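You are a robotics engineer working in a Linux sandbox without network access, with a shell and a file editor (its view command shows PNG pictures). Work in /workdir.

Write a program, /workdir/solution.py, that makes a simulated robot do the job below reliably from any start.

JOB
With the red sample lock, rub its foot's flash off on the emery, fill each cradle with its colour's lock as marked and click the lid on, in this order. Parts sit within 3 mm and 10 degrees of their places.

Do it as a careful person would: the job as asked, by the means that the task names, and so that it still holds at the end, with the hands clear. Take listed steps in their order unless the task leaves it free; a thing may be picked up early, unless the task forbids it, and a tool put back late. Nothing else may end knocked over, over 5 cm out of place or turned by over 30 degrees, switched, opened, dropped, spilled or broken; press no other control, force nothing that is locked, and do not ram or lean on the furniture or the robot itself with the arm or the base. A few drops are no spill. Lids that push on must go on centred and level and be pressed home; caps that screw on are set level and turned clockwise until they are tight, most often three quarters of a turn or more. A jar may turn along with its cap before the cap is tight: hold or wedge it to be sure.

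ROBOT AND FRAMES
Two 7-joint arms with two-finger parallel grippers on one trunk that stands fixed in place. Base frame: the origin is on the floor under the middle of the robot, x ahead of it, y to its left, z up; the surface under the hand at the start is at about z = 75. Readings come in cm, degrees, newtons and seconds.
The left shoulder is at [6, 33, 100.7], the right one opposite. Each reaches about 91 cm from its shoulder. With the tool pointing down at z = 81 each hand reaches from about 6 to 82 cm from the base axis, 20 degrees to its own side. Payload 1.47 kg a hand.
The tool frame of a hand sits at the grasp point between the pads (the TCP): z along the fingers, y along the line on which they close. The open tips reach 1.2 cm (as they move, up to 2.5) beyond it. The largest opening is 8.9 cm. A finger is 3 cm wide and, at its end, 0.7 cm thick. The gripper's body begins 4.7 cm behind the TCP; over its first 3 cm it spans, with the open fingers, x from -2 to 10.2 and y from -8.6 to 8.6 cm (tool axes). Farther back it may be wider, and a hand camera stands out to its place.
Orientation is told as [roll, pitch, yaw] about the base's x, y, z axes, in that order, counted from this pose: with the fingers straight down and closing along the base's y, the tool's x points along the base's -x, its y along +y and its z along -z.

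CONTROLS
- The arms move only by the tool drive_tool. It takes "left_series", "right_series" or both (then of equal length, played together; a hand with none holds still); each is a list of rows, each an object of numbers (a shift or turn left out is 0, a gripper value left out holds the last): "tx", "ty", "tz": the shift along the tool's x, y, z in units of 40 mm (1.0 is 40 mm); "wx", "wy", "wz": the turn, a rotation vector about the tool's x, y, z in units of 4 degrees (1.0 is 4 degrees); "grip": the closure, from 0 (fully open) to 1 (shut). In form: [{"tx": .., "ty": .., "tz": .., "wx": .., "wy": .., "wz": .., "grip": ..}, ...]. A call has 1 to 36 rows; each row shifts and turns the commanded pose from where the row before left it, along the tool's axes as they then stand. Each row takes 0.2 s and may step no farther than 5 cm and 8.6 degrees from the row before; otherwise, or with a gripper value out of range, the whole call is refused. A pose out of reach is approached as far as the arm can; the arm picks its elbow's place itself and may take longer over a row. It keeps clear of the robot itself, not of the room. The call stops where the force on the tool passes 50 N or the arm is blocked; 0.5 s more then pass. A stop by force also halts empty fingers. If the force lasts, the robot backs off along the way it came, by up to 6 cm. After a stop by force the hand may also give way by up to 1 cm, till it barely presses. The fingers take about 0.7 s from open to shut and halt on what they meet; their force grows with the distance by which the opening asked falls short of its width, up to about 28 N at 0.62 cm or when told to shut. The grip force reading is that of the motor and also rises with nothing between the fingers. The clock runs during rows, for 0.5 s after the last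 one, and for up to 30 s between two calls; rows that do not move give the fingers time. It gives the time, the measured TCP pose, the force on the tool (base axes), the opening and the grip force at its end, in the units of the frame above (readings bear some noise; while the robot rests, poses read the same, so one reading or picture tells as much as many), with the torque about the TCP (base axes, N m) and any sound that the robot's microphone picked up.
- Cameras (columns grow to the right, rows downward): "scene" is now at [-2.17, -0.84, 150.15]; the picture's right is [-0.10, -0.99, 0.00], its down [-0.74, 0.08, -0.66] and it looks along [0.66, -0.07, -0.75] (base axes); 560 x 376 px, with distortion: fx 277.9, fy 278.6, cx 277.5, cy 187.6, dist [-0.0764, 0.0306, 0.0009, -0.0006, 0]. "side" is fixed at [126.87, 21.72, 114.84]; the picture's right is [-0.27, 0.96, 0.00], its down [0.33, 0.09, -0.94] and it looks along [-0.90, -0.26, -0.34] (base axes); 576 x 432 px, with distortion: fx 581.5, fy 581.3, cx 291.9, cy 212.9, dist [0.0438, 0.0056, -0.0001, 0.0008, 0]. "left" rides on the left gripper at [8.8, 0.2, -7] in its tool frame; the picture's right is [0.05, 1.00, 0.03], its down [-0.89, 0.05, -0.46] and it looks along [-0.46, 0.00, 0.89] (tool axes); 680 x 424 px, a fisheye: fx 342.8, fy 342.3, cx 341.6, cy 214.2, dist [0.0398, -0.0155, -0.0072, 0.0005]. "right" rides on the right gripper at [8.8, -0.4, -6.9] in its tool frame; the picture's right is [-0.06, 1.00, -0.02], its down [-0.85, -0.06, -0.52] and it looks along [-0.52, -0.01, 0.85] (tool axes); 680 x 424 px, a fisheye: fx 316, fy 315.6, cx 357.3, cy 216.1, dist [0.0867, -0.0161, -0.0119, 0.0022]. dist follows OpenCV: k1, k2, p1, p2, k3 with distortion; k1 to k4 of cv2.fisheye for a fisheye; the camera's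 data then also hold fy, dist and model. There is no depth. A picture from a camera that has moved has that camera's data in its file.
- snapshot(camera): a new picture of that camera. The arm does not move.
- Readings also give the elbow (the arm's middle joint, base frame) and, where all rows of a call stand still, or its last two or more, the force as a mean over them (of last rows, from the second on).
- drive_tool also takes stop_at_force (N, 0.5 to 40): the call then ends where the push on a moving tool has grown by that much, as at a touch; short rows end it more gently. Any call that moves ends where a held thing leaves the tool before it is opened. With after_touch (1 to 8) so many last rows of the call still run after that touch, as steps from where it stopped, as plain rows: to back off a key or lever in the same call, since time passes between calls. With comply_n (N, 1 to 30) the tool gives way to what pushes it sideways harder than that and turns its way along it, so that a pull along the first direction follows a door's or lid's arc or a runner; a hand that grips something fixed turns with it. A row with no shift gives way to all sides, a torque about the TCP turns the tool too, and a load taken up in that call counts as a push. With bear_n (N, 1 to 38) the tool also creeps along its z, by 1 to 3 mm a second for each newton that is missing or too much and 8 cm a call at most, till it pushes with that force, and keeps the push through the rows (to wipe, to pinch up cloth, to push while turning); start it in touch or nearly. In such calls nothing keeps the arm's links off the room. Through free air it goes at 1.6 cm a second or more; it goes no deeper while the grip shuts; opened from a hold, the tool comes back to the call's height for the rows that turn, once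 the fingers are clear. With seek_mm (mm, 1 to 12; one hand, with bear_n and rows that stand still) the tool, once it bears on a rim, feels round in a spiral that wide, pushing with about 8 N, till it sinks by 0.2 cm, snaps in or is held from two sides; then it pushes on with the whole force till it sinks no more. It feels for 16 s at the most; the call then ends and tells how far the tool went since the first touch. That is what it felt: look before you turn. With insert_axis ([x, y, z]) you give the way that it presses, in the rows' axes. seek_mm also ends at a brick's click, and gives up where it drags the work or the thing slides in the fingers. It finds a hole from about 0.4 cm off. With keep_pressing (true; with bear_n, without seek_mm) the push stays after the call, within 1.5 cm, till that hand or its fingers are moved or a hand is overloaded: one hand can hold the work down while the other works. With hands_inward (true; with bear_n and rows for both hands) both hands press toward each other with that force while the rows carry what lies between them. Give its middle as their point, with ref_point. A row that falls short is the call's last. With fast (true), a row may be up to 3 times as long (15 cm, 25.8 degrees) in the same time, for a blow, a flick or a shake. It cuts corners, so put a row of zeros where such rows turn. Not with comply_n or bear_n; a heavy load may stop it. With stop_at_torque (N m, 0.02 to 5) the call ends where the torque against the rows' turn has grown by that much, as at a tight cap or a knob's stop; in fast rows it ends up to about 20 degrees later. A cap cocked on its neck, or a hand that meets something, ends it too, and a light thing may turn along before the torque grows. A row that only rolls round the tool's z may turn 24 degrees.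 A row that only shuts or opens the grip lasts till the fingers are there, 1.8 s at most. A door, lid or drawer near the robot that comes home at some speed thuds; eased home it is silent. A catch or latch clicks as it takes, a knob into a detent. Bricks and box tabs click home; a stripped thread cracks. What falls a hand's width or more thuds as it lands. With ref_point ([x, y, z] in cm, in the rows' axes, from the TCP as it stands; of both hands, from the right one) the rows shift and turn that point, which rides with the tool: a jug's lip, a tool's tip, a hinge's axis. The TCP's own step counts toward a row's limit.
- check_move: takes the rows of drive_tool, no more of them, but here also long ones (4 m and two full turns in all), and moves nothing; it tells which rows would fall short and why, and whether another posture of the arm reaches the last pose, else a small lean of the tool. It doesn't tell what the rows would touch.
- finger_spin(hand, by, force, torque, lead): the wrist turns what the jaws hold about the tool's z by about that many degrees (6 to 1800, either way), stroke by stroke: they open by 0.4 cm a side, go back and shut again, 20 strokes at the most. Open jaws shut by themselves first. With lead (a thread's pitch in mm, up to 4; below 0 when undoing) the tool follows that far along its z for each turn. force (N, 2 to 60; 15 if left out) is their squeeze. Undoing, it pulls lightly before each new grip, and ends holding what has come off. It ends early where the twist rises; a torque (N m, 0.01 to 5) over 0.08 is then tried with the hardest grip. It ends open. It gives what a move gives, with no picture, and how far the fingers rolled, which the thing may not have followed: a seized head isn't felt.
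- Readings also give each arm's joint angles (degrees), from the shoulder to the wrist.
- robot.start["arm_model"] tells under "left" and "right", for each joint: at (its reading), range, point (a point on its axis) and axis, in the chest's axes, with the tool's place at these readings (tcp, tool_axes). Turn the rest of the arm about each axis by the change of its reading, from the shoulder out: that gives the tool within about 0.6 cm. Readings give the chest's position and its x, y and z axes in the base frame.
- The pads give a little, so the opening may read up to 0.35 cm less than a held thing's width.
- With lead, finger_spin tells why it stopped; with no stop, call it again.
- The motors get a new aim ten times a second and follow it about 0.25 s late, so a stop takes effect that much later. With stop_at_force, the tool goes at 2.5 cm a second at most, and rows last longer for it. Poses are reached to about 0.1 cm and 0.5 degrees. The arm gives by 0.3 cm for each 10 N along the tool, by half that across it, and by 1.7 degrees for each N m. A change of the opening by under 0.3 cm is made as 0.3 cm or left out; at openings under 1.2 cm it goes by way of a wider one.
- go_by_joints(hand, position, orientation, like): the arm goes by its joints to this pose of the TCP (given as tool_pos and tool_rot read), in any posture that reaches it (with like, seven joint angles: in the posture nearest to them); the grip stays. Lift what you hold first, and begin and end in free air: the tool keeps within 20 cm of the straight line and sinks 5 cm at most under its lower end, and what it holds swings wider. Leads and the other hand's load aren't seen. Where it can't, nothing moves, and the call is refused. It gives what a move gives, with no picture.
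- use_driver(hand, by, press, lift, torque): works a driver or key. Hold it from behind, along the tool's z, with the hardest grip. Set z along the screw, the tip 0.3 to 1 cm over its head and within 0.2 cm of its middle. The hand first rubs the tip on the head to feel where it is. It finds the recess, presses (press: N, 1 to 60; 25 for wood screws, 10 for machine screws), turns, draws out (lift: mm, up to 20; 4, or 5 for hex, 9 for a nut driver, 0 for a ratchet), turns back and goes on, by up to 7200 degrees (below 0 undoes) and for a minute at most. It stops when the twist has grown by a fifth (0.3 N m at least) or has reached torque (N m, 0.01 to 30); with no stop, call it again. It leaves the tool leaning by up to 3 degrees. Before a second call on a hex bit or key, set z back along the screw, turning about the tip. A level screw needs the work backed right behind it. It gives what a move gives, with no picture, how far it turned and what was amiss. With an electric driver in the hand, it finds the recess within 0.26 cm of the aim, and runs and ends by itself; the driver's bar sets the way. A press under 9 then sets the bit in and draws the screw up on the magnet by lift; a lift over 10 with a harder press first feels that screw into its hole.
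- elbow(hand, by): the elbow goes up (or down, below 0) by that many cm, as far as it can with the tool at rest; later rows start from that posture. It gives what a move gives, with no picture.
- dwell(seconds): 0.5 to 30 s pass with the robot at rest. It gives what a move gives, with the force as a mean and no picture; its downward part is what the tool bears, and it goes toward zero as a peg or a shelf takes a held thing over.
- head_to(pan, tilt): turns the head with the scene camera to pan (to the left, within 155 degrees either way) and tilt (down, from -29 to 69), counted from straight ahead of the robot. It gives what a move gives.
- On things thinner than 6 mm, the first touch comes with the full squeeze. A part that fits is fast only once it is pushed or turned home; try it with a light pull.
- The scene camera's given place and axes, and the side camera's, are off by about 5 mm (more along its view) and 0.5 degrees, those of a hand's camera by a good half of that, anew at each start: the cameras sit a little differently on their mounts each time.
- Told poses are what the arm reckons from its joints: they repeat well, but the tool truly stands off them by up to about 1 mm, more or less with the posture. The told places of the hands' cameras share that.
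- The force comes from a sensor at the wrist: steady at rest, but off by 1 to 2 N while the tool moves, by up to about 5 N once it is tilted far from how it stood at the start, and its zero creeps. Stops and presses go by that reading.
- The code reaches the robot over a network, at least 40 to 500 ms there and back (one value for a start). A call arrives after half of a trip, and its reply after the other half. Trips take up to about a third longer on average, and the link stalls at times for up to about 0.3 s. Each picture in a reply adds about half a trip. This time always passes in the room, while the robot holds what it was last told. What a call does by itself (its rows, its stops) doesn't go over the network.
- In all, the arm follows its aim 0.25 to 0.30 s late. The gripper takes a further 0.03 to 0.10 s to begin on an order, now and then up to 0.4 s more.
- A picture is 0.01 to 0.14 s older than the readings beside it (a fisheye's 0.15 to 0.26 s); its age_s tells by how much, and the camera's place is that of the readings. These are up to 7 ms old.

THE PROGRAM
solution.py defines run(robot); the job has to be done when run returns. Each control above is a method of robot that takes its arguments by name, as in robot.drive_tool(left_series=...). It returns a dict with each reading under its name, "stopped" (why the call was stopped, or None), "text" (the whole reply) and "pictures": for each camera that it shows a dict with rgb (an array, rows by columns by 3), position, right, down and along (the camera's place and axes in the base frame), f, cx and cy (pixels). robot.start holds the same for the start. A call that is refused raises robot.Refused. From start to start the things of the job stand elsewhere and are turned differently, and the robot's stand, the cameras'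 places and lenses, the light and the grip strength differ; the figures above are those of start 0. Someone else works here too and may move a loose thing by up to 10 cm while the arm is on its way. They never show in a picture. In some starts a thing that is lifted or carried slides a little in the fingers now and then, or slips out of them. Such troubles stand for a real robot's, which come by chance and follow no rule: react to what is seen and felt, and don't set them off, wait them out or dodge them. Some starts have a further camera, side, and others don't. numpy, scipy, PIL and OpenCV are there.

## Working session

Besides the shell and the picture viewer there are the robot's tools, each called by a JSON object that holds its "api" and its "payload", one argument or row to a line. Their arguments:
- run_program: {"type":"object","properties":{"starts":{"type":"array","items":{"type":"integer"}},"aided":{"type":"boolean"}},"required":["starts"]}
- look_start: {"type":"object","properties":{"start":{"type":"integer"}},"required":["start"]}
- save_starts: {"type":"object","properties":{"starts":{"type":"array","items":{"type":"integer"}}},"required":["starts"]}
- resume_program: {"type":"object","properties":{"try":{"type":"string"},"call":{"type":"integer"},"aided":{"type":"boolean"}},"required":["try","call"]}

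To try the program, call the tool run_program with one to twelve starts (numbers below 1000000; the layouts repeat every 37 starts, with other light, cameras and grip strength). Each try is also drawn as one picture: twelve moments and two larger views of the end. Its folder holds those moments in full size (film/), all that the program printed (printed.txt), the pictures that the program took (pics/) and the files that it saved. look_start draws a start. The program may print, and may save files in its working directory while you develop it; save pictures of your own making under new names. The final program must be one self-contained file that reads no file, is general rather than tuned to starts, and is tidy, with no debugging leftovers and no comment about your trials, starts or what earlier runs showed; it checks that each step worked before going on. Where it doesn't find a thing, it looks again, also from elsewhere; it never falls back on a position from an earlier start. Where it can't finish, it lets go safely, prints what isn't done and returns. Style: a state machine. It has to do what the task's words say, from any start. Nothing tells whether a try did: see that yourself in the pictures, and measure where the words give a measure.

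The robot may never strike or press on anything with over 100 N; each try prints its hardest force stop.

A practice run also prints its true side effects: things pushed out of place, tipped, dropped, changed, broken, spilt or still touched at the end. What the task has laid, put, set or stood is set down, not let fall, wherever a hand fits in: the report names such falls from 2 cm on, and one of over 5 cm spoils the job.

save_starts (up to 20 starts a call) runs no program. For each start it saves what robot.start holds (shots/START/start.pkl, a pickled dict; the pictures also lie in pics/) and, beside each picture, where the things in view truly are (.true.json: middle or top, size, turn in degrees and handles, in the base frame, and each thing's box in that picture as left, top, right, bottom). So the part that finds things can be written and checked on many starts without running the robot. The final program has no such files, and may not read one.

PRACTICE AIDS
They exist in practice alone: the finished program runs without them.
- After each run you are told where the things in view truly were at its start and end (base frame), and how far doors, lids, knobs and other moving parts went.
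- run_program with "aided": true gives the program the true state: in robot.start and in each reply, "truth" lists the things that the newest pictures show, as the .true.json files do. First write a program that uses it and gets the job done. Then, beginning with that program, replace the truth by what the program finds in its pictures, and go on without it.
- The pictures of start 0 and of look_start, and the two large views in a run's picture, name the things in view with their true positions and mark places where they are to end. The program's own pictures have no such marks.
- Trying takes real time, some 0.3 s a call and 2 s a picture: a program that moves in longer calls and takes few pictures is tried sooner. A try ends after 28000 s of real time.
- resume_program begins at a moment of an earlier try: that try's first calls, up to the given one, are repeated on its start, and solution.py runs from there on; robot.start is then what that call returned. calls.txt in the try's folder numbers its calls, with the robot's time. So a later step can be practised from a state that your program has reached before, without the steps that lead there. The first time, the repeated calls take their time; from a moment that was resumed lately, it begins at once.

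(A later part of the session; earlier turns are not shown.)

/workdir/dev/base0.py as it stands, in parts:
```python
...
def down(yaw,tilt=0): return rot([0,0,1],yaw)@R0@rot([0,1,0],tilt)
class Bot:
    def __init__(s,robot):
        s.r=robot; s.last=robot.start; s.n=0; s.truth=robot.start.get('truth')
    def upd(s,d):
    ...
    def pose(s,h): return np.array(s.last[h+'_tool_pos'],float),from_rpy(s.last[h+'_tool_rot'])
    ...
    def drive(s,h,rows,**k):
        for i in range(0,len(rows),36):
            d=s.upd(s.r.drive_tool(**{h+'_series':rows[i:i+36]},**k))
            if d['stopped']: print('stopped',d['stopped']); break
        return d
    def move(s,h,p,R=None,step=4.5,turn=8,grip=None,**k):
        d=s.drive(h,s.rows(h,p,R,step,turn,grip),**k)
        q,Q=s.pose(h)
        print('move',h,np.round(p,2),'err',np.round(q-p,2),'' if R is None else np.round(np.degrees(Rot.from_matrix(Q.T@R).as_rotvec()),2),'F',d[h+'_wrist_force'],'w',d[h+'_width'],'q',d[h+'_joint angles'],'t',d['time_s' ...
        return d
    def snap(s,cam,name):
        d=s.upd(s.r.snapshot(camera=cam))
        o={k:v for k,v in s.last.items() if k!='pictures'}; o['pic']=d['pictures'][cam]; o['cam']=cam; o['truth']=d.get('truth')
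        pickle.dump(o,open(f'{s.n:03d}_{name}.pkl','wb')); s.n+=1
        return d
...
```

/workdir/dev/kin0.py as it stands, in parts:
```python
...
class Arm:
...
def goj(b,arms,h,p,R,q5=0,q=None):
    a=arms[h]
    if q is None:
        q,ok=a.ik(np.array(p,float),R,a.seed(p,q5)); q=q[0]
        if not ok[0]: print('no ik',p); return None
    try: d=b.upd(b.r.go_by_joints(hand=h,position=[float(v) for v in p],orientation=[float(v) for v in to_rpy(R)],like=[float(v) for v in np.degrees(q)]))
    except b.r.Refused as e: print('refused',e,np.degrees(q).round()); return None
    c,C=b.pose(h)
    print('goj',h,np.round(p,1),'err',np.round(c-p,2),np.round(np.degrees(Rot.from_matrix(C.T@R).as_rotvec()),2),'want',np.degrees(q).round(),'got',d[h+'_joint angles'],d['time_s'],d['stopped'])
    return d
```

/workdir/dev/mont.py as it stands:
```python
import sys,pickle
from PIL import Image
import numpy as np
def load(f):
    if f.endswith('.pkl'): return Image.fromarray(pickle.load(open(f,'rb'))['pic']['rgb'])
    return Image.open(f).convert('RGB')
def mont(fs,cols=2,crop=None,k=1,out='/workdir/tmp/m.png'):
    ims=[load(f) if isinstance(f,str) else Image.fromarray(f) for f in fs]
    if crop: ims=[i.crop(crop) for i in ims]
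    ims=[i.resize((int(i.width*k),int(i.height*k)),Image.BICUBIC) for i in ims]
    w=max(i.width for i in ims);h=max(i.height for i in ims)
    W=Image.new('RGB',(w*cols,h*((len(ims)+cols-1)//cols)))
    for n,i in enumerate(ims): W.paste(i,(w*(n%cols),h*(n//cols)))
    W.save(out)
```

View /workdir/tmp/m.png

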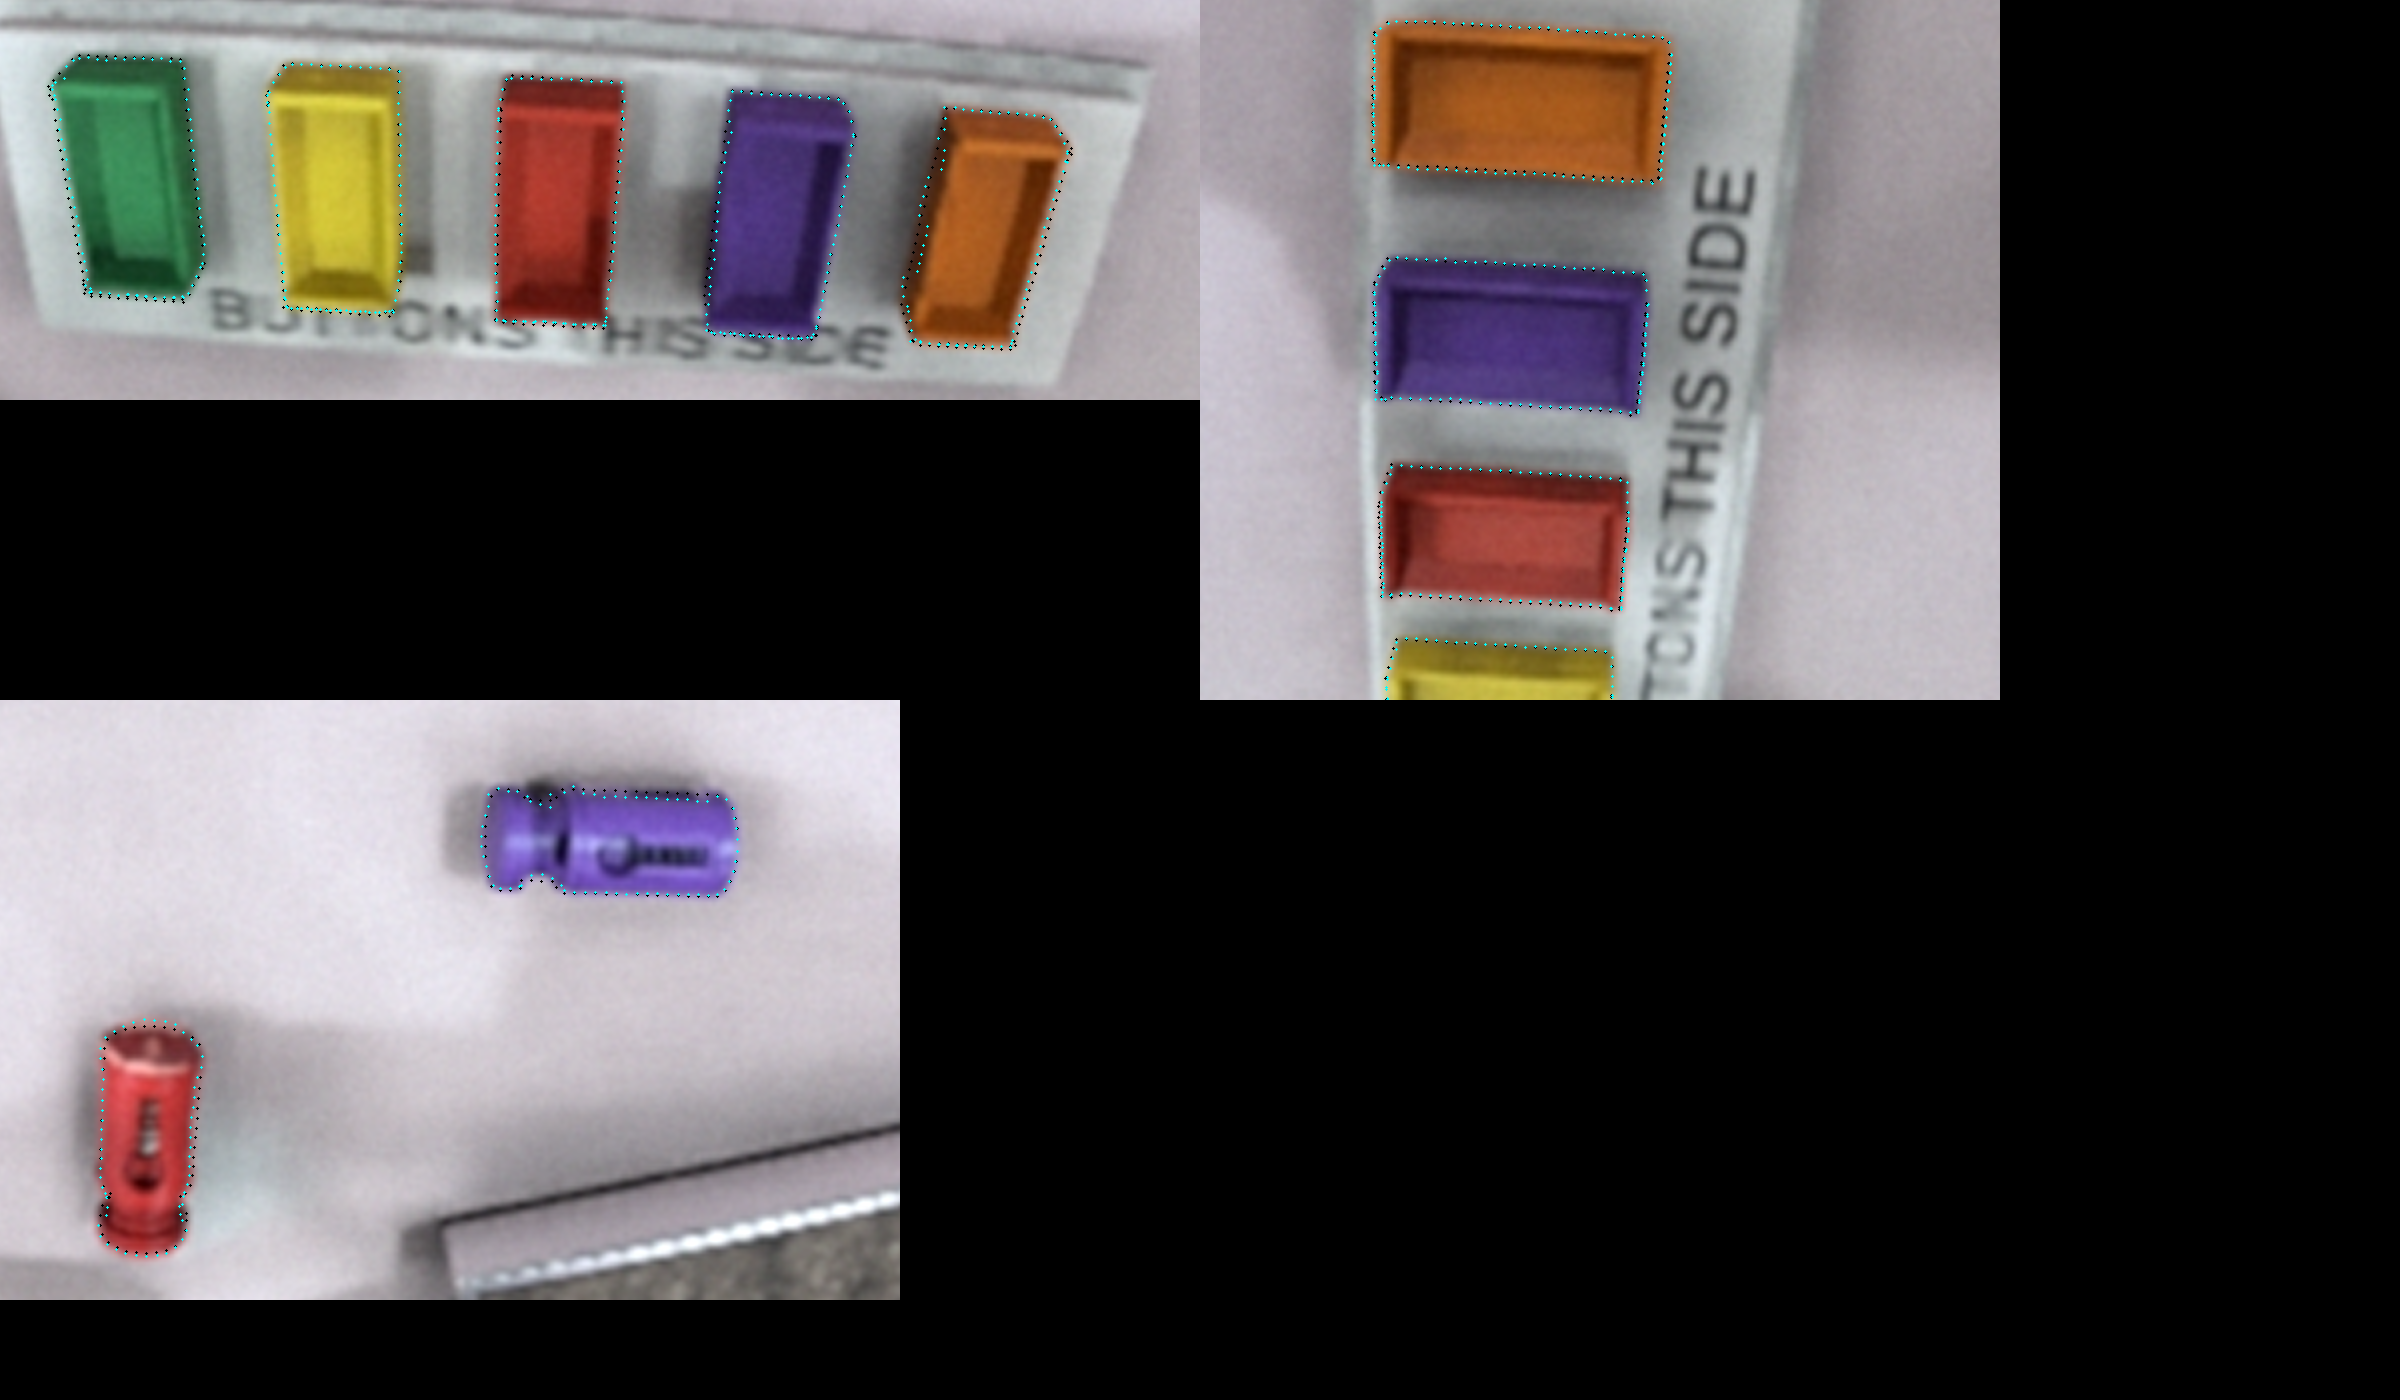

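```bash
cd /workdir && cat > dev/e3.py <<'E'
def run(robot):
    b=Bot(robot); h='left'; arms={k:Arm(robot.start,k) for k in ('left','right')}
    z0=75.8
    goj(b,arms,'right',[30,-35,105],down(-90))
    b.drive('left',[{'grip':0.8}]); print(b.last['left_width'])
    for t in [0,10,20,30,45,60,70,-10,-20,-28]:
        R=down(-90,t); 
        if t in(0,-10): goj(b,arms,h,[50,24,z0+8],R)
        else: b.move(h,[50,24,z0+5],R)
        b.move(h,[50,24,z0+3.4],R)
        d=b.move(h,[50,24,z0+1.4],R,step=0.07,stop_at_force=3)
        print('TOUCH',t,d['left_tool_pos'][2]-z0,d['left_tool_rot'],d['left_wrist_force'],d['left_moment'],d['left_joint angles'])
        if t in (70,-28): b.snap('side','side')
        b.move(h,[50,24,z0+7],R)
E
cat dev/base0.py dev/kin0.py dev/e3.py > solution.py
```

```text
(no output)
```

{"api": "run_program", "payload": {
  "starts": [4]
}}

```text
start 4: the program ran to its end; ended at 75 s after 44 calls; force stops 0; side effects: none; picture: runs/006_start4/film.png
truly, at the start (base frame, cm): sample lock middle [54.3, 45.6, 76.4], turned -55.0 degrees; sample lock middle [43.7, 29.5, 76.4], turned -79.0 degrees; sample lock middle [46.1, 18.5, 76.4], turned -160.0 degrees; sample lock middle [48.8, 47.2, 76.4], turned -139.0 degrees; sample lock middle [44.3, 36.6, 76.4], turned -24.0 degrees; case lid middle [52.7, 9.4, 77.2], turned 102.0 degrees; yellow lock button middle [46.4, 17.4, 76.4], slid to -0.0 (shut 0.0, open 0.4); purple lock button middle [49.5, 46.4, 76.4], slid to -0.0 (shut 0.0, open 0.4); orange lock button middle [44.7, 37.7, 76.4], slid to -0.0 (shut 0.0, open 0.4); emery pad middle [50.7, 55.6, 76.5], turned -127.0 degrees; red lock button middle [55.2, 46.2, 76.4], slid to -0.0 (shut 0.0, open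 0.4); mug middle [64.9, -8.8, 80.5], turned -139.0 degrees; sample plinth middle [55.5, 34.3, 76.8], turned -42.0 degrees; green lock button middle [44.8, 29.7, 76.4], slid to -0.0 (shut 0.0, open 0.4); lid middle [77.8, -9.5, 96.8], turned 91.0 degrees; bowl middle [74.2, 4.4, 78.2], turned 34.0 degrees
truly, at the end (base frame, cm): sample lock middle [54.3, 45.6, 76.4], turned -55.0 degrees; sample lock middle [43.7, 29.5, 76.4], turned -79.0 degrees; sample lock middle [46.1, 18.5, 76.4], turned -160.0 degrees; sample lock middle [48.8, 47.2, 76.4], turned -139.0 degrees; sample lock middle [44.3, 36.6, 76.4], turned -24.0 degrees; case lid middle [52.8, 9.3, 77.2], turned 102.0 degrees; yellow lock button middle [46.4, 17.4, 76.4], slid to -0.0 (shut 0.0, open 0.4); green lock button middle [44.8, 29.7, 76.4], slid to -0.0 (shut 0.0, open 0.4); sample plinth middle [55.5, 34.3, 76.8], turned -42.0 degrees; orange lock button middle [44.7, 37.7, 76.4], slid to -0.0 (shut 0.0, open 0.4); cord lock middle [71.2, 27.5, 76.4], turned 39.0 degrees; purple lock button middle [49.5, 46.4, 76.4], slid to -0.0 (shut 0.0, open 0.4); red lock button middle [55.2, 46.2, 76.4], slid to -0.0 (shut 0.0, open 0.4); blocked cord lock middle [71.9, 30.8, 76.4], turned 148.0 degrees; blocked cord lock middle [71.1, 36.3, 76.4], turned -139.0 degrees; springless cord lock middle [68.6, 40.8, 76.4], turned 63.0 degrees
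truly, parts that move: yellow lock button slides from 0 (shut) to 4 (open) mm: -0 at the start, -0 to -0 on the way, -0 at the end; purple lock button slides from 0 (shut) to 4 (open) mm: -0 at the start, -0 to -0 on the way, -0 at the end; orange lock button slides from 0 (shut) to 4 (open) mm: -0 at the start, -0 to -0 on the way, -0 at the end; red lock button slides from 0 (shut) to 4 (open) mm: -0 at the start, -0 to -0 on the way, -0 at the end; green lock button slides from 0 (shut) to 4 (open) mm: -0 at the start, -0 to -0 on the way, -0 at the end
.06  0.01] [-0.25  0.1  -0.3 ] F [0.0, -0.1, -0.1] w 1.75 q [9.3, 12.9, -0.7, 133.8, 18.8, 33.5, 82.5] t 55.8 []
stopped stopped in row 13 (left hand): the force on the tool changed by as much as was asked; the commanded pose now lies on the row's line, as far along as the tool got
move left [50.  24.  77.2] err [0.   0.06 1.33] [-0.25  0.1  -0.3 ] F [-0.4, 0.2, 0.5] w 1.75 q [9.2, 14.0, -0.6, 133.8, 19.2, 32.4, 82.2] t 59.3 []
TOUCH -10 2.730000000000004 [-0.2, -10.1, -90.3] [-0.4, 0.2, 0.5] [-0.03, -0.04, 0.02] [9.2, 14.0, -0.6, 133.8, 19.2, 32.4, 82.2]
move left [50.  24.  82.8] err [-0.03 -0.03 -0.01] [ 0.42 -0.1   0.1 ] F [0.2, -0.1, -0.3] w 1.75 q [10.0, 7.7, -1.6, 133.5, 16.3, 38.0, 85.8] t 60.7 []
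move left [50.  24.  80.8] err [ 0.02 -0.09  0.04] [-0.03  0.    0.19] F [-0.3, 0.3, 0.3] w 1.75 q [4.7, 11.4, 0.3, 133.2, 33.1, 38.5, 68.5] t 62.0 []
move left [50.  24.  79.2] err [ 0.03  0.11 -0.01] [0.07 0.   0.19] F [0.0, 0.5, 0.2] w 1.75 q [4.5, 13.7, 0.7, 133.3, 34.7, 36.3, 66.5] t 63.2 []
stopped stopped in row 11 (left hand): the force on the tool changed by as much as was asked; the commanded pose now lies on the row's line, as far along as the tool got
move left [50.  24.  77.2] err [-0.05  0.1   1.45] [-0.2  -0.1  -0.28] F [-0.2, 0.0, 0.5] w 1.75 q [4.4, 14.5, 0.8, 133.2, 35.1, 35.9, 65.6] t 66.3 []
TOUCH -20 2.8500000000000085 [-0.1, -19.9, -90.3] [-0.2, 0.0, 0.5] [0.01, -0.03, 0.01] [4.4, 14.5, 0.8, 133.2, 35.1, 35.9, 65.6]
move left [50.  24.  82.8] err [-0.03 -0.05  0.02] [ 0.07 -0.1   0.19] F [0.0, 0.3, 0.3] w 1.75 q [5.0, 8.6, -0.3, 133.0, 31.2, 41.0, 70.7] t 67.5 []
move left [50.  24.  80.8] err [0.04 0.01 0.04] [ 0.25  0.3  -0.09] F [0.2, 0.4, 0.5] w 1.75 q [0.8, 12.8, 0.7, 132.2, 43.8, 43.0, 56.7] t 68.8 []
move left [50.  24.  79.2] err [-0.01 -0.01 -0.05] [-0.  -0.2 -0. ] F [-0.5, 0.5, 0.3] w 1.75 q [0.9, 15.1, 1.1, 132.1, 44.8, 41.0, 55.4] t 70.0 []
stopped stopped in row 9 (left hand): the force on the tool changed by as much as was asked; the commanded pose now lies on the row's line, as far along as the tool got
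move left [50.  24.  77.2] err [-0.01  0.01  1.54] [-0.  -0.2 -0. ] F [0.1, 0.3, 0.1] w 1.75 q [0.9, 15.8, 1.2, 132.1, 45.3, 40.5, 54.9] t 72.6 []
TOUCH -28 2.9399999999999977 [0.0, -27.8, -90.0] [0.1, 0.3, 0.1] [-0.05, 0.0, 0.0] [0.9, 15.8, 1.2, 132.1, 45.3, 40.5, 54.9]
move left [50.  24.  82.8] err [-0.01  0.02 -0.01] [-0.26 -0.1   0.27] F [-0.4, 0.0, 0.1] w 1.75 q [1.1, 10.1, 0.0, 131.8, 40.9, 45.7, 60.2] t 74.5 []
```

```bash
cd /workdir && d=$(ls -d runs/* | tail -1); echo $d; grep TOUCH $d/printed.txt; python3 -c "
import sys,glob; sys.path.insert(0,'dev')
from mont import *
mont(sorted(glob.glob('$d/*.pkl')))"
```

```text
runs/006_start4
TOUCH 0 2.490000000000009 [-0.1, 0.0, -89.9] [-0.3, -0.1, 0.5] [0.01, -0.02, 0.0] [10.6, 14.5, 0.8, 133.0, -0.4, 32.5, 101.8]
TOUCH 10 2.730000000000004 [0.1, 10.1, -90.1] [-0.2, -0.7, 1.2] [0.06, -0.01, -0.01] [16.1, 15.6, -1.3, 130.4, -15.6, 37.5, 117.4]
TOUCH 20 2.8599999999999994 [-0.3, 19.9, -90.1] [-0.1, -0.2, 0.5] [0.02, 0.02, 0.01] [20.9, 18.1, -2.3, 126.5, -25.8, 45.3, 128.5]
TOUCH 30 2.930000000000007 [-0.2, 30.1, -90.1] [-0.1, -0.2, 0.8] [0.0, 0.0, 0.0] [25.7, 21.8, -2.9, 122.0, -33.3, 54.0, 137.0]
TOUCH 45 2.8500000000000085 [0.1, 45.1, -90.0] [0.2, -0.5, 0.6] [0.01, 0.05, 0.02] [32.3, 29.4, -3.7, 114.6, -40.3, 67.3, 145.3]
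TOUCH 60 3.2900000000000063 [0.4, 59.6, -89.5] [0.0, 0.1, 1.2] [-0.1, 0.04, -0.02] [38.2, 38.0, -5.1, 106.6, -44.0, 80.6, 149.4]
TOUCH 70 4.260000000000005 [1.6, 65.3, -88.9] [-0.5, -0.1, 4.4] [-0.41, 0.08, -0.1] [40.6, 40.6, -6.2, 103.9, -45.5, 85.7, 150.0]
TOUCH -10 2.730000000000004 [-0.2, -10.1, -90.3] [-0.4, 0.2, 0.5] [-0.03, -0.04, 0.02] [9.2, 14.0, -0.6, 133.8, 19.2, 32.4, 82.2]
TOUCH -20 2.8500000000000085 [-0.1, -19.9, -90.3] [-0.2, 0.0, 0.5] [0.01, -0.03, 0.01] [4.4, 14.5, 0.8, 133.2, 35.1, 35.9, 65.6]
TOUCH -28 2.9399999999999977 [0.0, -27.8, -90.0] [0.1, 0.3, 0.1] [-0.05, 0.0, 0.0] [0.9, 15.8, 1.2, 132.1, 45.3, 40.5, 54.9]
```

View /workdir/tmp/m.png

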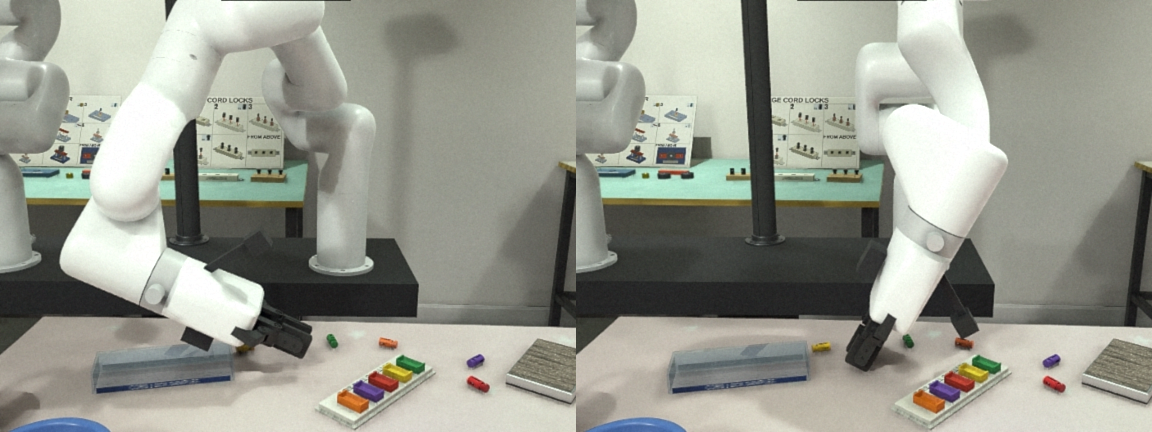

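```bash
cd /workdir && sed -i "s/^        print('move',h/        if s.verbose: print('move',h/; s/s.r=robot; s.last/s.verbose=False; s.r=robot; s.last/; s/print('stopped',d\['stopped'\])/print('stopped',d['stopped'][:90])/" dev/base0.py && sed -i "s/^    print('goj'/    if b.verbose: print('goj'/" dev/kin0.py && cat > dev/e4.py <<'E'
def run(robot):
    b=Bot(robot); h='left'; arms={k:Arm(robot.start,k) for k in ('left','right')}
    z0=75.8
    b.drive('left',[{'grip':0.72}])
    c=np.array([54.3,45.55,z0]); u=np.array([math.cos(math.radians(35)),math.sin(math.radians(35)),0])
    al=8; R=down(35+180,-al)
    foot=c-u*.81
    far=np.array([-1.5,0,2.49]); p=foot+u*.55-R@far; p[2]=z0+2.49*math.cos(math.radians(al))+1.5*math.sin(math.radians(al))
    goj(b,arms,h,p+[0,0,6],R); b.move(h,p+[0,0,.6],R); b.move(h,p-[0,0,.4],R,step=.07,stop_at_force=3)
    print(b.pose(h)[0]-p)
    d=b.drive(h,[{'grip':1}]); print(d['left_width'],d['left_grip_force'],d['left_wrist_force'])
    q,Q=b.pose(h); ft=Q.T@(foot+[0,0,.53]-q); print('foot in tool',ft)
    b.move(h,p+[0,0,6],R); b.snap(h,'held')
    def show():
        R=down(-90,-40); L=np.array([45,20,92.])
        goj(b,arms,h,L-R@ft,R)
        b.move('right',L+[0,-3.5,4.5],down(90)); b.snap('right','show'); b.snap(h,'own'); b.move('right',L+[0,-15,10],down(90))
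    goj(b,arms,'right',[45,5,102],down(90))
    show()
    E=np.array([50.7,55.6,77.2])
    for be in (42,55,70):
        R=down(90,be); p=E-R@ft
        goj(b,arms,h,p+[0,0,6],R); b.move(h,p+[0,0,1],R); d=b.move(h,p-[0,0,.3],R,step=.07,stop_at_force=2)
        print('touch',be,b.pose(h)[0]-p,d['left_wrist_force'],d['left_moment'])
        ax=[float(v) for v in R.T@[0,0,-1]]
        for k in range(2):
            rows=[{}]*3+([{'ty':.15}]*3+[{'ty':-.15}]*6+[{'ty':.15}]*3)*2
            try: d=b.drive(h,rows,bear_n=4,insert_axis=ax)
            except robot.Refused as e: print('refused',e); break
            print('rub',b.pose(h)[0]-p,d['left_wrist_force'],d['left_moment'],d['left_width'],d['time_s'],d['text'].split('head pan')[1][20:])
        b.snap('side','side')
        b.move(h,p+[0,0,7],R); show()
E
cat dev/base0.py dev/kin0.py dev/e4.py > solution.py
```

```text
(no output)
```

{"api": "run_program", "payload": {
  "starts": [4]
}}

```text
start 4: the program ran to its end; ended at 139 s after 51 calls; force stops 0; side effects: sample red is still touched; picture: runs/007_start4/film.png
truly, at the start (base frame, cm): sample lock middle [54.3, 45.6, 76.4], turned -55.0 degrees; sample lock middle [43.7, 29.5, 76.4], turned -79.0 degrees; sample lock middle [46.1, 18.5, 76.4], turned -160.0 degrees; sample lock middle [48.8, 47.2, 76.4], turned -139.0 degrees; sample lock middle [44.3, 36.6, 76.4], turned -24.0 degrees; case lid middle [52.7, 9.4, 77.2], turned 102.0 degrees; yellow lock button middle [46.4, 17.4, 76.4], slid to -0.0 (shut 0.0, open 0.4); purple lock button middle [49.5, 46.4, 76.4], slid to -0.0 (shut 0.0, open 0.4); orange lock button middle [44.7, 37.7, 76.4], slid to -0.0 (shut 0.0, open 0.4); emery pad middle [50.7, 55.6, 76.5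], turned -127.0 degrees; red lock button middle [55.2, 46.2, 76.4], slid to -0.0 (shut 0.0, open 0.4); mug middle [64.9, -8.8, 80.5], turned -139.0 degrees; sample plinth middle [55.5, 34.3, 76.8], turned -42.0 degrees; green lock button middle [44.8, 29.7, 76.4], slid to -0.0 (shut 0.0, open 0.4); lid middle [77.8, -9.5, 96.8], turned 91.0 degrees; bowl middle [74.2, 4.4, 78.2], turned 34.0 degrees
truly, at the end (base frame, cm): sample lock middle [45.1, 21.2, 91.8], turned 0.0 degrees; sample lock middle [43.7, 29.5, 76.4], turned -79.0 degrees; sample lock middle [46.1, 18.5, 76.4], turned -160.0 degrees; sample lock middle [48.8, 47.2, 76.4], turned -139.0 degrees; sample lock middle [44.3, 36.6, 76.4], turned -24.0 degrees; case lid middle [52.7, 9.4, 77.2], turned 102.0 degrees; red lock button middle [45.1, 21.5, 90.7], slid to -0.0 (shut 0.0, open 0.4); yellow lock button middle [46.4, 17.4, 76.4], slid to -0.0 (shut 0.0, open 0.4); green lock button middle [44.8, 29.7, 76.4], slid to -0.0 (shut 0.0, open 0.4); orange lock button middle [44.7, 37.7, 76.4], slid to -0.0 (shut 0.0, open 0.4); sample plinth middle [55.5, 34.3, 76.8], turned -42.0 degrees; purple lock button middle [49.5, 46.4, 76.4], slid to -0.0 (shut 0.0, open 0.4); cord lock button middle [70.4, 26.7, 76.4], slid to -0.0 (shut 0.0, open 0.4); cord lock middle [71.2, 27.5, 76.4], turned 39.0 degrees; blocked cord lock middle [71.9, 30.8, 76.4], turned 148.0 degrees; mug middle [64.9, -8.8, 80.5], turned -139.0 degrees
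truly, parts that move: yellow lock button slides from 0 (shut) to 4 (open) mm: -0 at the start, -0 to -0 on the way, -0 at the end; purple lock button slides from 0 (shut) to 4 (open) mm: -0 at the start, -0 to -0 on the way, -0 at the end; orange lock button slides from 0 (shut) to 4 (open) mm: -0 at the start, -0 to -0 on the way, -0 at the end; red lock button slides from 0 (shut) to 4 (open) mm: -0 at the start, -0 to -0 on the way, -0 at the end; green lock button slides from 0 (shut) to 4 (open) mm: -0 at the start, -0 to -0 on the way, -0 at the end; cord lock button slides from 0 (shut) to 4 (open) mm: -0 at the start, -0 to -0 on the way, -0 at the end
stopped stopped in row 13 (left hand): the force on the tool changed by as much as was asked; the 
[-0.00766042 -0.01162954 -0.00452714]
1.06 27.8 [-0.2, 0.3, 0.5]
foot in tool [-2.04672585 -0.00528921  2.45877235]
stopped stopped in row 11 (left hand): the force on the tool changed by as much as was asked; the 
touch 42 [-0.02471079 -0.01422611  0.41324914] [0.2, 0.8, 0.2] [-0.11, -0.05, 0.0]
rub [0.04528921 0.03577389 0.24324914] [1.7, 0.2, 3.1] [-0.07, -0.14, 0.04] 1.06 44.3 
rub [ 0.10528921 -0.00422611 -0.08675086] [1.7, 0.5, 2.7] [-0.11, -0.11, 0.02] 1.06 50.6 
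stopped stopped in row 19 (left hand): the force on the tool changed by as much as was asked; the 
touch 55 [ 0.01528921 -0.05015468 -0.04687355] [0.1, 1.1, 0.8] [-0.09, -0.05, 0.0]
rub [ 0.02528921 -0.07015468 -0.33687355] [1.6, 0.2, 2.8] [-0.08, -0.11, 0.02] 1.06 82.0 
rub [ 0.14528921 -0.14015468 -0.40687355] [2.8, 0.4, 4.3] [-0.13, -0.14, 0.02] 1.06 88.3 
refused it found no way there; nothing moved [ -49.   57.    0.   65.   43.  114. -142.]
touch 70 [-0.51471079 -6.35046877  2.63575715] [0.1, 0.8, -0.1] [-0.1, -0.09, 0.01]
rub [-0.46471079 -6.46046877  2.55575715] [-0.2, 1.2, 0.1] [-0.09, -0.12, 0.07] 1.06 125.2 
rub [-0.37471079 -6.69046877  2.39575715] [-0.4, 0.9, 0.0] [-0.1, -0.13, 0.08] 1.06 126.6
```

```bash
cd /workdir && d=$(ls -d runs/* | tail -1); echo $d; python3 -c "
import sys,glob; sys.path.insert(0,'dev')
from mont import *
g=lambda n: sorted(glob.glob('$d/*_'+n+'.pkl'))
def c(f,x,y,r): return np.array(load(f).crop((x-r,y-r,x+r,y+r)).resize((330,330),Image.BICUBIC))
mont([c(f,345,305,55) for f in g('show')]+[c(f,310,295,55) for f in g('own')]+[c(f,310,295,55) for f in g('held')]+[c(f,510,340,70) for f in g('side')],cols=4)"
```

```text
runs/007_start4
```

View /workdir/tmp/m.png

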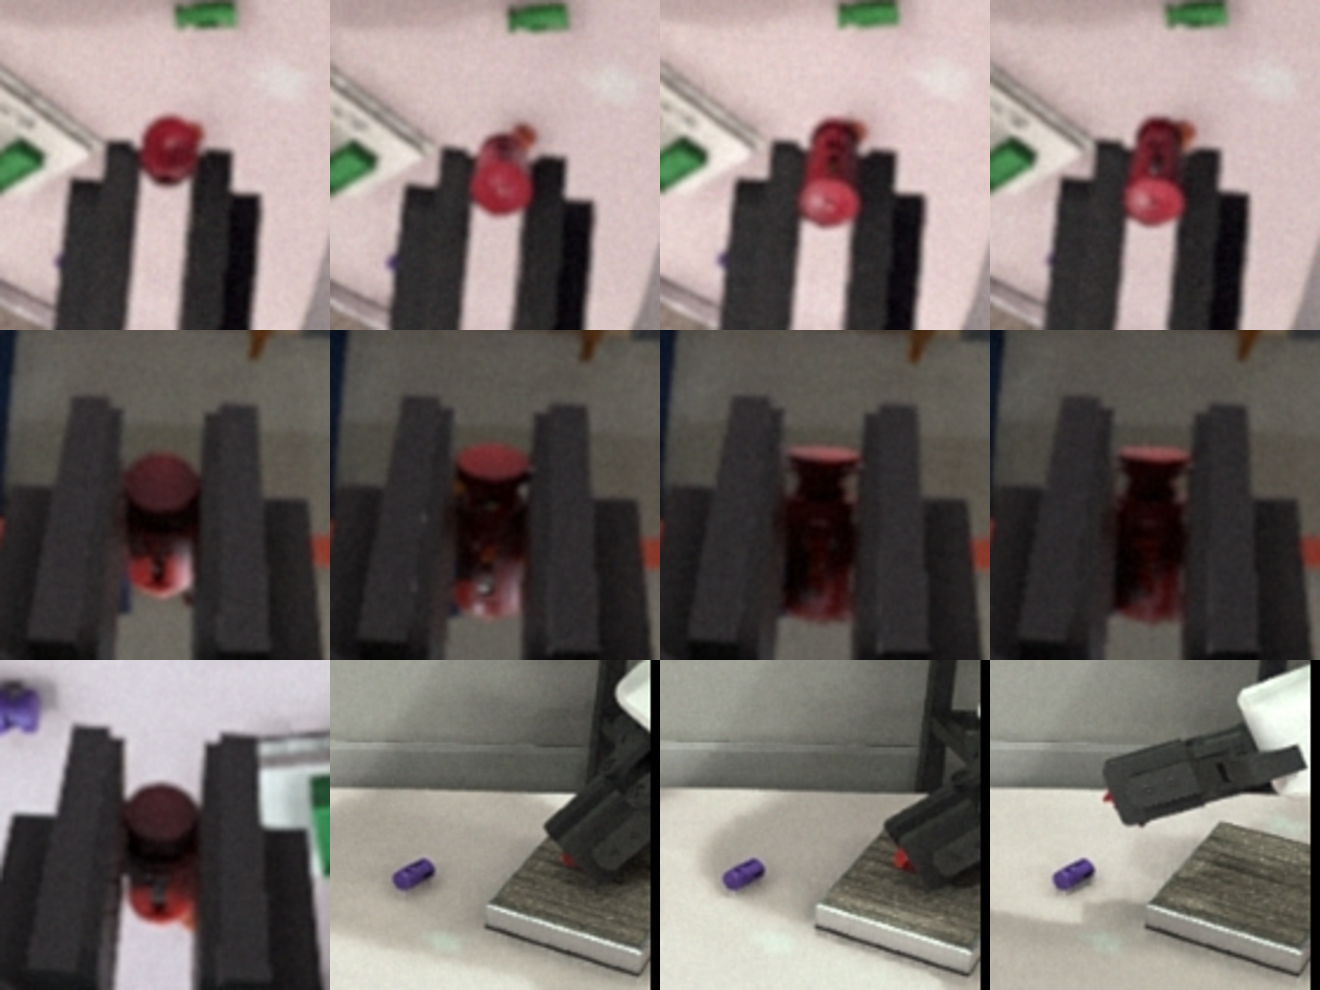

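```bash
cd /workdir && cat > dev/e5.py <<'E'
def run(robot):
    b=Bot(robot); h='left'; arms={k:Arm(robot.start,k) for k in ('left','right')}
    z0=75.8
    b.drive('left',[{'grip':0.72}])
    c=np.array([54.3,45.55,z0]); u=np.array([math.cos(math.radians(35)),math.sin(math.radians(35)),0])
    al=6; Rg=down(35+180,-al)
    foot=c-u*.81
    far=np.array([-1.5,0,2.49]); pg=foot+u*.55-Rg@far; pg[2]=z0+2.49*math.cos(math.radians(al))+1.5*math.sin(math.radians(al))
    E=np.array([50.7,55.6,77.2])
    for be,n,F in ((73,1,3),(73,3,4),(73,4,7)):
        goj(b,arms,h,pg+[0,0,6],Rg); b.move(h,pg+[0,0,.6],Rg); b.move(h,pg-[0,0,.4],Rg,step=.07,stop_at_force=3)
        d=b.drive(h,[{'grip':1}]); print(d['left_width'],d['left_grip_force'],d['left_wrist_force'])
        q,Q=b.pose(h); ft=Q.T@(foot+[0,0,.53]-q)
        b.move(h,pg+[0,0,6],Rg); b.snap(h,'held')
        R=down(120,50); p=E-R@ft
        goj(b,arms,h,p+[0,0,6],R)
        R=down(120,be); p=E-R@ft
        if n==1: print(robot.check_move(left_series=b.rows(h,p+[0,0,3],R))['text'][:300])
        b.move(h,p+[0,0,3],R); b.move(h,p+[0,0,1],R); d=b.move(h,p-[0,0,.3],R,step=.07,stop_at_force=2)
        print('touch',be,b.pose(h)[0]-p,d['left_wrist_force'],d['left_moment'],d['left_joint angles'])
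        ax=[float(v) for v in R.T@[0,0,-1]]
        for k in range(n):
            rows=[{}]*3+([{'ty':.15}]*3+[{'ty':-.15}]*6+[{'ty':.15}]*3)*2
            d=b.drive(h,rows,bear_n=F,insert_axis=ax)
            print('rub',(b.pose(h)[0]-p).round(2),d['left_wrist_force'],d['left_moment'],d['left_width'],d['time_s'],d['text'].split('head pan')[1][20:])
        b.snap('side','side'); b.snap(h,'own')
        b.move(h,p+[0,0,7],R); b.move(h,p+[0,0,7],down(120,50))
        goj(b,arms,h,pg+[0,0,6],Rg); b.snap(h,'after'); b.move(h,pg+[0,0,.9],Rg); b.move(h,pg-[0,0,.4],Rg,step=.07,stop_at_force=3)
        b.drive(h,[{'grip':.72}]); b.move(h,pg+[0,0,6],Rg)
        R=down(35,10); p=c+[0,0,.5]-R@(np.array([8.8,0,-7])+np.array([-.47,0,.88])*12.5); p[2]=max(p[2],z0+3.5)
        goj(b,arms,h,p+[0,0,5],R); b.move(h,p,R); b.snap(h,'show'); b.move(h,p+[0,0,5],R)
E
cat dev/base0.py dev/kin0.py dev/e5.py > solution.py
```

```text
(no output)
```

{"api": "run_program", "payload": {
  "starts": [4]
}}

```text
start 4: the program ran to its end; ended at 200 s after 82 calls; force stops 0; side effects: none; picture: runs/008_start4/film.png
truly, at the start (base frame, cm): sample lock middle [54.3, 45.6, 76.4], turned -55.0 degrees; sample lock middle [43.7, 29.5, 76.4], turned -79.0 degrees; sample lock middle [46.1, 18.5, 76.4], turned -160.0 degrees; sample lock middle [48.8, 47.2, 76.4], turned -139.0 degrees; sample lock middle [44.3, 36.6, 76.4], turned -24.0 degrees; case lid middle [52.7, 9.4, 77.2], turned 102.0 degrees; yellow lock button middle [46.4, 17.4, 76.4], slid to -0.0 (shut 0.0, open 0.4); purple lock button middle [49.5, 46.4, 76.4], slid to -0.0 (shut 0.0, open 0.4); orange lock button middle [44.7, 37.7, 76.4], slid to -0.0 (shut 0.0, open 0.4); emery pad middle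 [50.7, 55.6, 76.5], turned -127.0 degrees; red lock button middle [55.2, 46.2, 76.4], slid to -0.0 (shut 0.0, open 0.4); mug middle [64.9, -8.8, 80.5], turned -139.0 degrees; sample plinth middle [55.5, 34.3, 76.8], turned -42.0 degrees; green lock button middle [44.8, 29.7, 76.4], slid to -0.0 (shut 0.0, open 0.4); lid middle [77.8, -9.5, 96.8], turned 91.0 degrees; bowl middle [74.2, 4.4, 78.2], turned 34.0 degrees
truly, at the end (base frame, cm): sample lock middle [54.7, 45.8, 76.4], turned -55.0 degrees; sample lock middle [43.7, 29.5, 76.4], turned -79.0 degrees; sample lock middle [46.1, 18.5, 76.4], turned -160.0 degrees; sample lock middle [48.8, 47.2, 76.4], turned -139.0 degrees; sample lock middle [44.3, 36.6, 76.4], turned -24.0 degrees; case lid middle [52.7, 9.4, 77.2], turned 102.0 degrees; red lock button middle [55.6, 46.5, 76.4], slid to -0.0 (shut 0.0, open 0.4); purple lock button middle [49.5, 46.4, 76.4], slid to -0.0 (shut 0.0, open 0.4); emery pad middle [50.7, 55.6, 76.5], turned -127.0 degrees; cord lock button middle [69.1, 41.8, 76.4], slid to -0.0 (shut 0.0, open 0.4); springless cord lock middle [68.6, 40.8, 76.4], turned 63.0 degrees; sample plinth middle [55.5, 34.3, 76.8], turned -42.0 degrees; orange lock button middle [44.7, 37.7, 76.4], slid to -0.0 (shut 0.0, open 0.4); cord lock button middle [70.3, 37.2, 76.4], slid to -0.0 (shut 0.0, open 0.4); blocked cord lock middle [71.1, 36.3, 76.4], turned -139.0 degrees; half-headed cord lock middle [75.2, 43.0, 76.4], turned 68.0 degrees
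truly, parts that move: yellow lock button slides from 0 (shut) to 4 (open) mm: -0 at the start, -0 to -0 on the way, -0 at the end; purple lock button slides from 0 (shut) to 4 (open) mm: -0 at the start, -0 to -0 on the way, -0 at the end; orange lock button slides from 0 (shut) to 4 (open) mm: -0 at the start, -0 to -0 on the way, -0 at the end; red lock button slides from 0 (shut) to 4 (open) mm: -0 at the start, -0 to -0 on the way, -0 at the end; green lock button slides from 0 (shut) to 4 (open) mm: -0 at the start, -0 to -0 on the way, -0 at the end; cord lock button slides from 0 (shut) to 4 (open) mm: -0 at the start, -0 to -0 on the way, -0 at the end
stopped stopped in row 13 (left hand): the force on the tool changed by as much as was asked; the 
1.06 27.8 [-0.2, 0.4, 0.5]
every row is in reach
stopped stopped in row 12 (left hand): the force on the tool changed by as much as was asked; the 
touch 73 [-0.06386638 -0.01774401  0.19715277] [-0.1, 0.2, 1.0] [0.03, 0.0, 0.01] [-56.6, 45.8, 3.0, 100.0, 59.3, 87.5, -148.0]
rub [ 0.06 -0.03  0.16] [1.3, 1.9, 2.6] [-0.09, -0.11, -0.03] 1.06 30.7 
stopped stopped in row 16 (left hand): the force on the tool changed by as much as was asked; the 
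stopped stopped in row 11 (left hand): the force on the tool changed by as much as was asked; the 
1.06 28.1 [0.3, 0.4, 0.4]
stopped stopped in row 17 (left hand): the force on the tool changed by as much as was asked; the 
touch 73 [-0.00158993 -0.05650229  0.16554104] [0.5, 1.1, 1.0] [-0.04, 0.01, -0.14] [-56.8, 45.8, 3.4, 100.2, 59.5, 87.2, -148.4]
rub [0.12 0.05 0.1 ] [2.5, 2.6, 4.6] [-0.08, -0.12, -0.04] 1.06 87.3 
rub [0.07 0.01 0.05] [1.5, 1.8, 2.8] [-0.06, -0.08, -0.05] 1.06 93.7 
rub [ 0.04 -0.01 -0.  ] [1.9, 1.8, 3.2] [-0.08, -0.09, -0.05] 1.06 100.1 
stopped stopped in row 15 (left hand): the force on the tool changed by as much as was asked; the 
stopped stopped in row 11 (left hand): the force on the tool changed by as much as was asked; the 
1.06 27.5 [-0.1, 0.0, 0.1]
stopped stopped in row 17 (left hand): the force on the tool changed by as much as was asked; the 
touch 73 [ 0.0187369  -0.06269318  0.07124746] [0.0, 0.6, 0.4] [-0.11, -0.07, -0.05] [-57.3, 45.8, 4.0, 100.2, 58.9, 86.6, -147.9]
rub [ 0.18  0.1  -0.06] [3.4, 2.5, 5.0] [-0.14, -0.16, -0.05] 1.06 156.2 
rub [ 0.22  0.12 -0.19] [2.7, 2.6, 6.7] [-0.2, -0.18, -0.06] 1.06 162.5 
rub [ 0.16  0.03 -0.2 ] [1.9, 1.7, 5.2] [-0.14, -0.14, -0.01] 1.06 168.9 
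rub [ 0.18  0.06 -0.21] [2.5, 0.8, 5.3] [-0.11, -0.09, -0.02] 1.06 175.2 
stopped stopped in row 15 (left hand): the force on the tool changed by as much as was asked; the
```

```bash
cd /workdir && d=$(ls -d runs/* | tail -1); echo $d; python3 -c "
import sys,glob; sys.path.insert(0,'dev')
from mont import *
g=lambda n: sorted(glob.glob('$d/*_'+n+'.pkl'))
def c(f,x,y,r): return np.array(load(f).crop((x-r,y-r,x+r,y+r)).resize((280,280),Image.BICUBIC))
L=[]
for i in range(3): L+=[c(g('held')[i],310,295,55),c(g('side')[i],510,340,70),c(g('own')[i],310,295,90),c(g('after')[i],310,295,55),c(g('show')[i],310,210,50)]
mont(L,cols=5)"
```

```text
runs/008_start4
```

View /workdir/tmp/m.png

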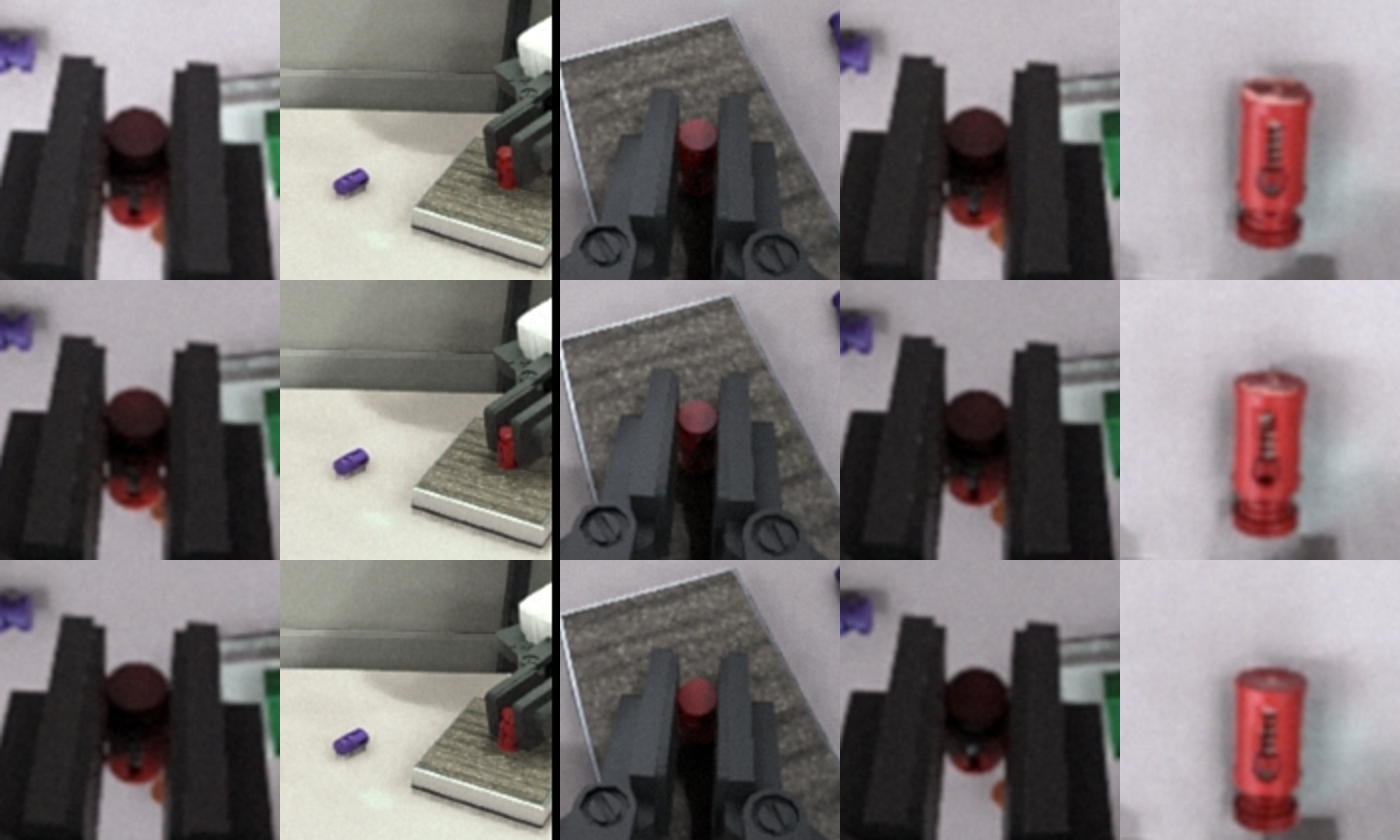

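```bash
cd /workdir && d=$(ls -d runs/* | tail -1); python3 -c "
import sys,glob; sys.path.insert(0,'dev')
from mont import *
g=lambda n: sorted(glob.glob('$d/*_'+n+'.pkl'))
def c(f,x,y,r): return np.array(load(f).crop((x-r,y-r,x+r,y+r)).resize((340,340),Image.BICUBIC))
S=g('show')
mont([c('runs/004_start4/006_red.pkl',313,192,20),c(S[0],316,196,20),c(S[1],314,200,20),c(S[2],314,206,20)],cols=4)"; tail -32 $d/calls.txt | tr '\n' ';'
```

```text
51 122.6 s go_by_joints;52 124.0 s drive_tool;53 124.5 s snapshot;54 126.0 s drive_tool;55 130.7 s go_by_joints;56 131.9 s drive_tool;57 135.0 s drive_tool;58 136.3 s drive_tool;59 137.7 s drive_tool;60 138.2 s snapshot;61 142.8 s go_by_joints;62 144.5 s drive_tool;63 145.6 s drive_tool;64 149.9 s drive_tool;65 156.2 s drive_tool;66 162.5 s drive_tool;67 168.9 s drive_tool;68 175.2 s drive_tool;69 175.6 s snapshot;70 176.3 s snapshot;71 177.8 s drive_tool;72 179.5 s drive_tool;73 183.8 s go_by_joints;74 184.2 s snapshot;75 185.7 s drive_tool;76 189.5 s drive_tool;77 190.9 s drive_tool;78 192.2 s drive_tool;79 196.9 s go_by_joints;80 198.3 s drive_tool;81 198.7 s snapshot;82 200.3 s drive_tool;
```

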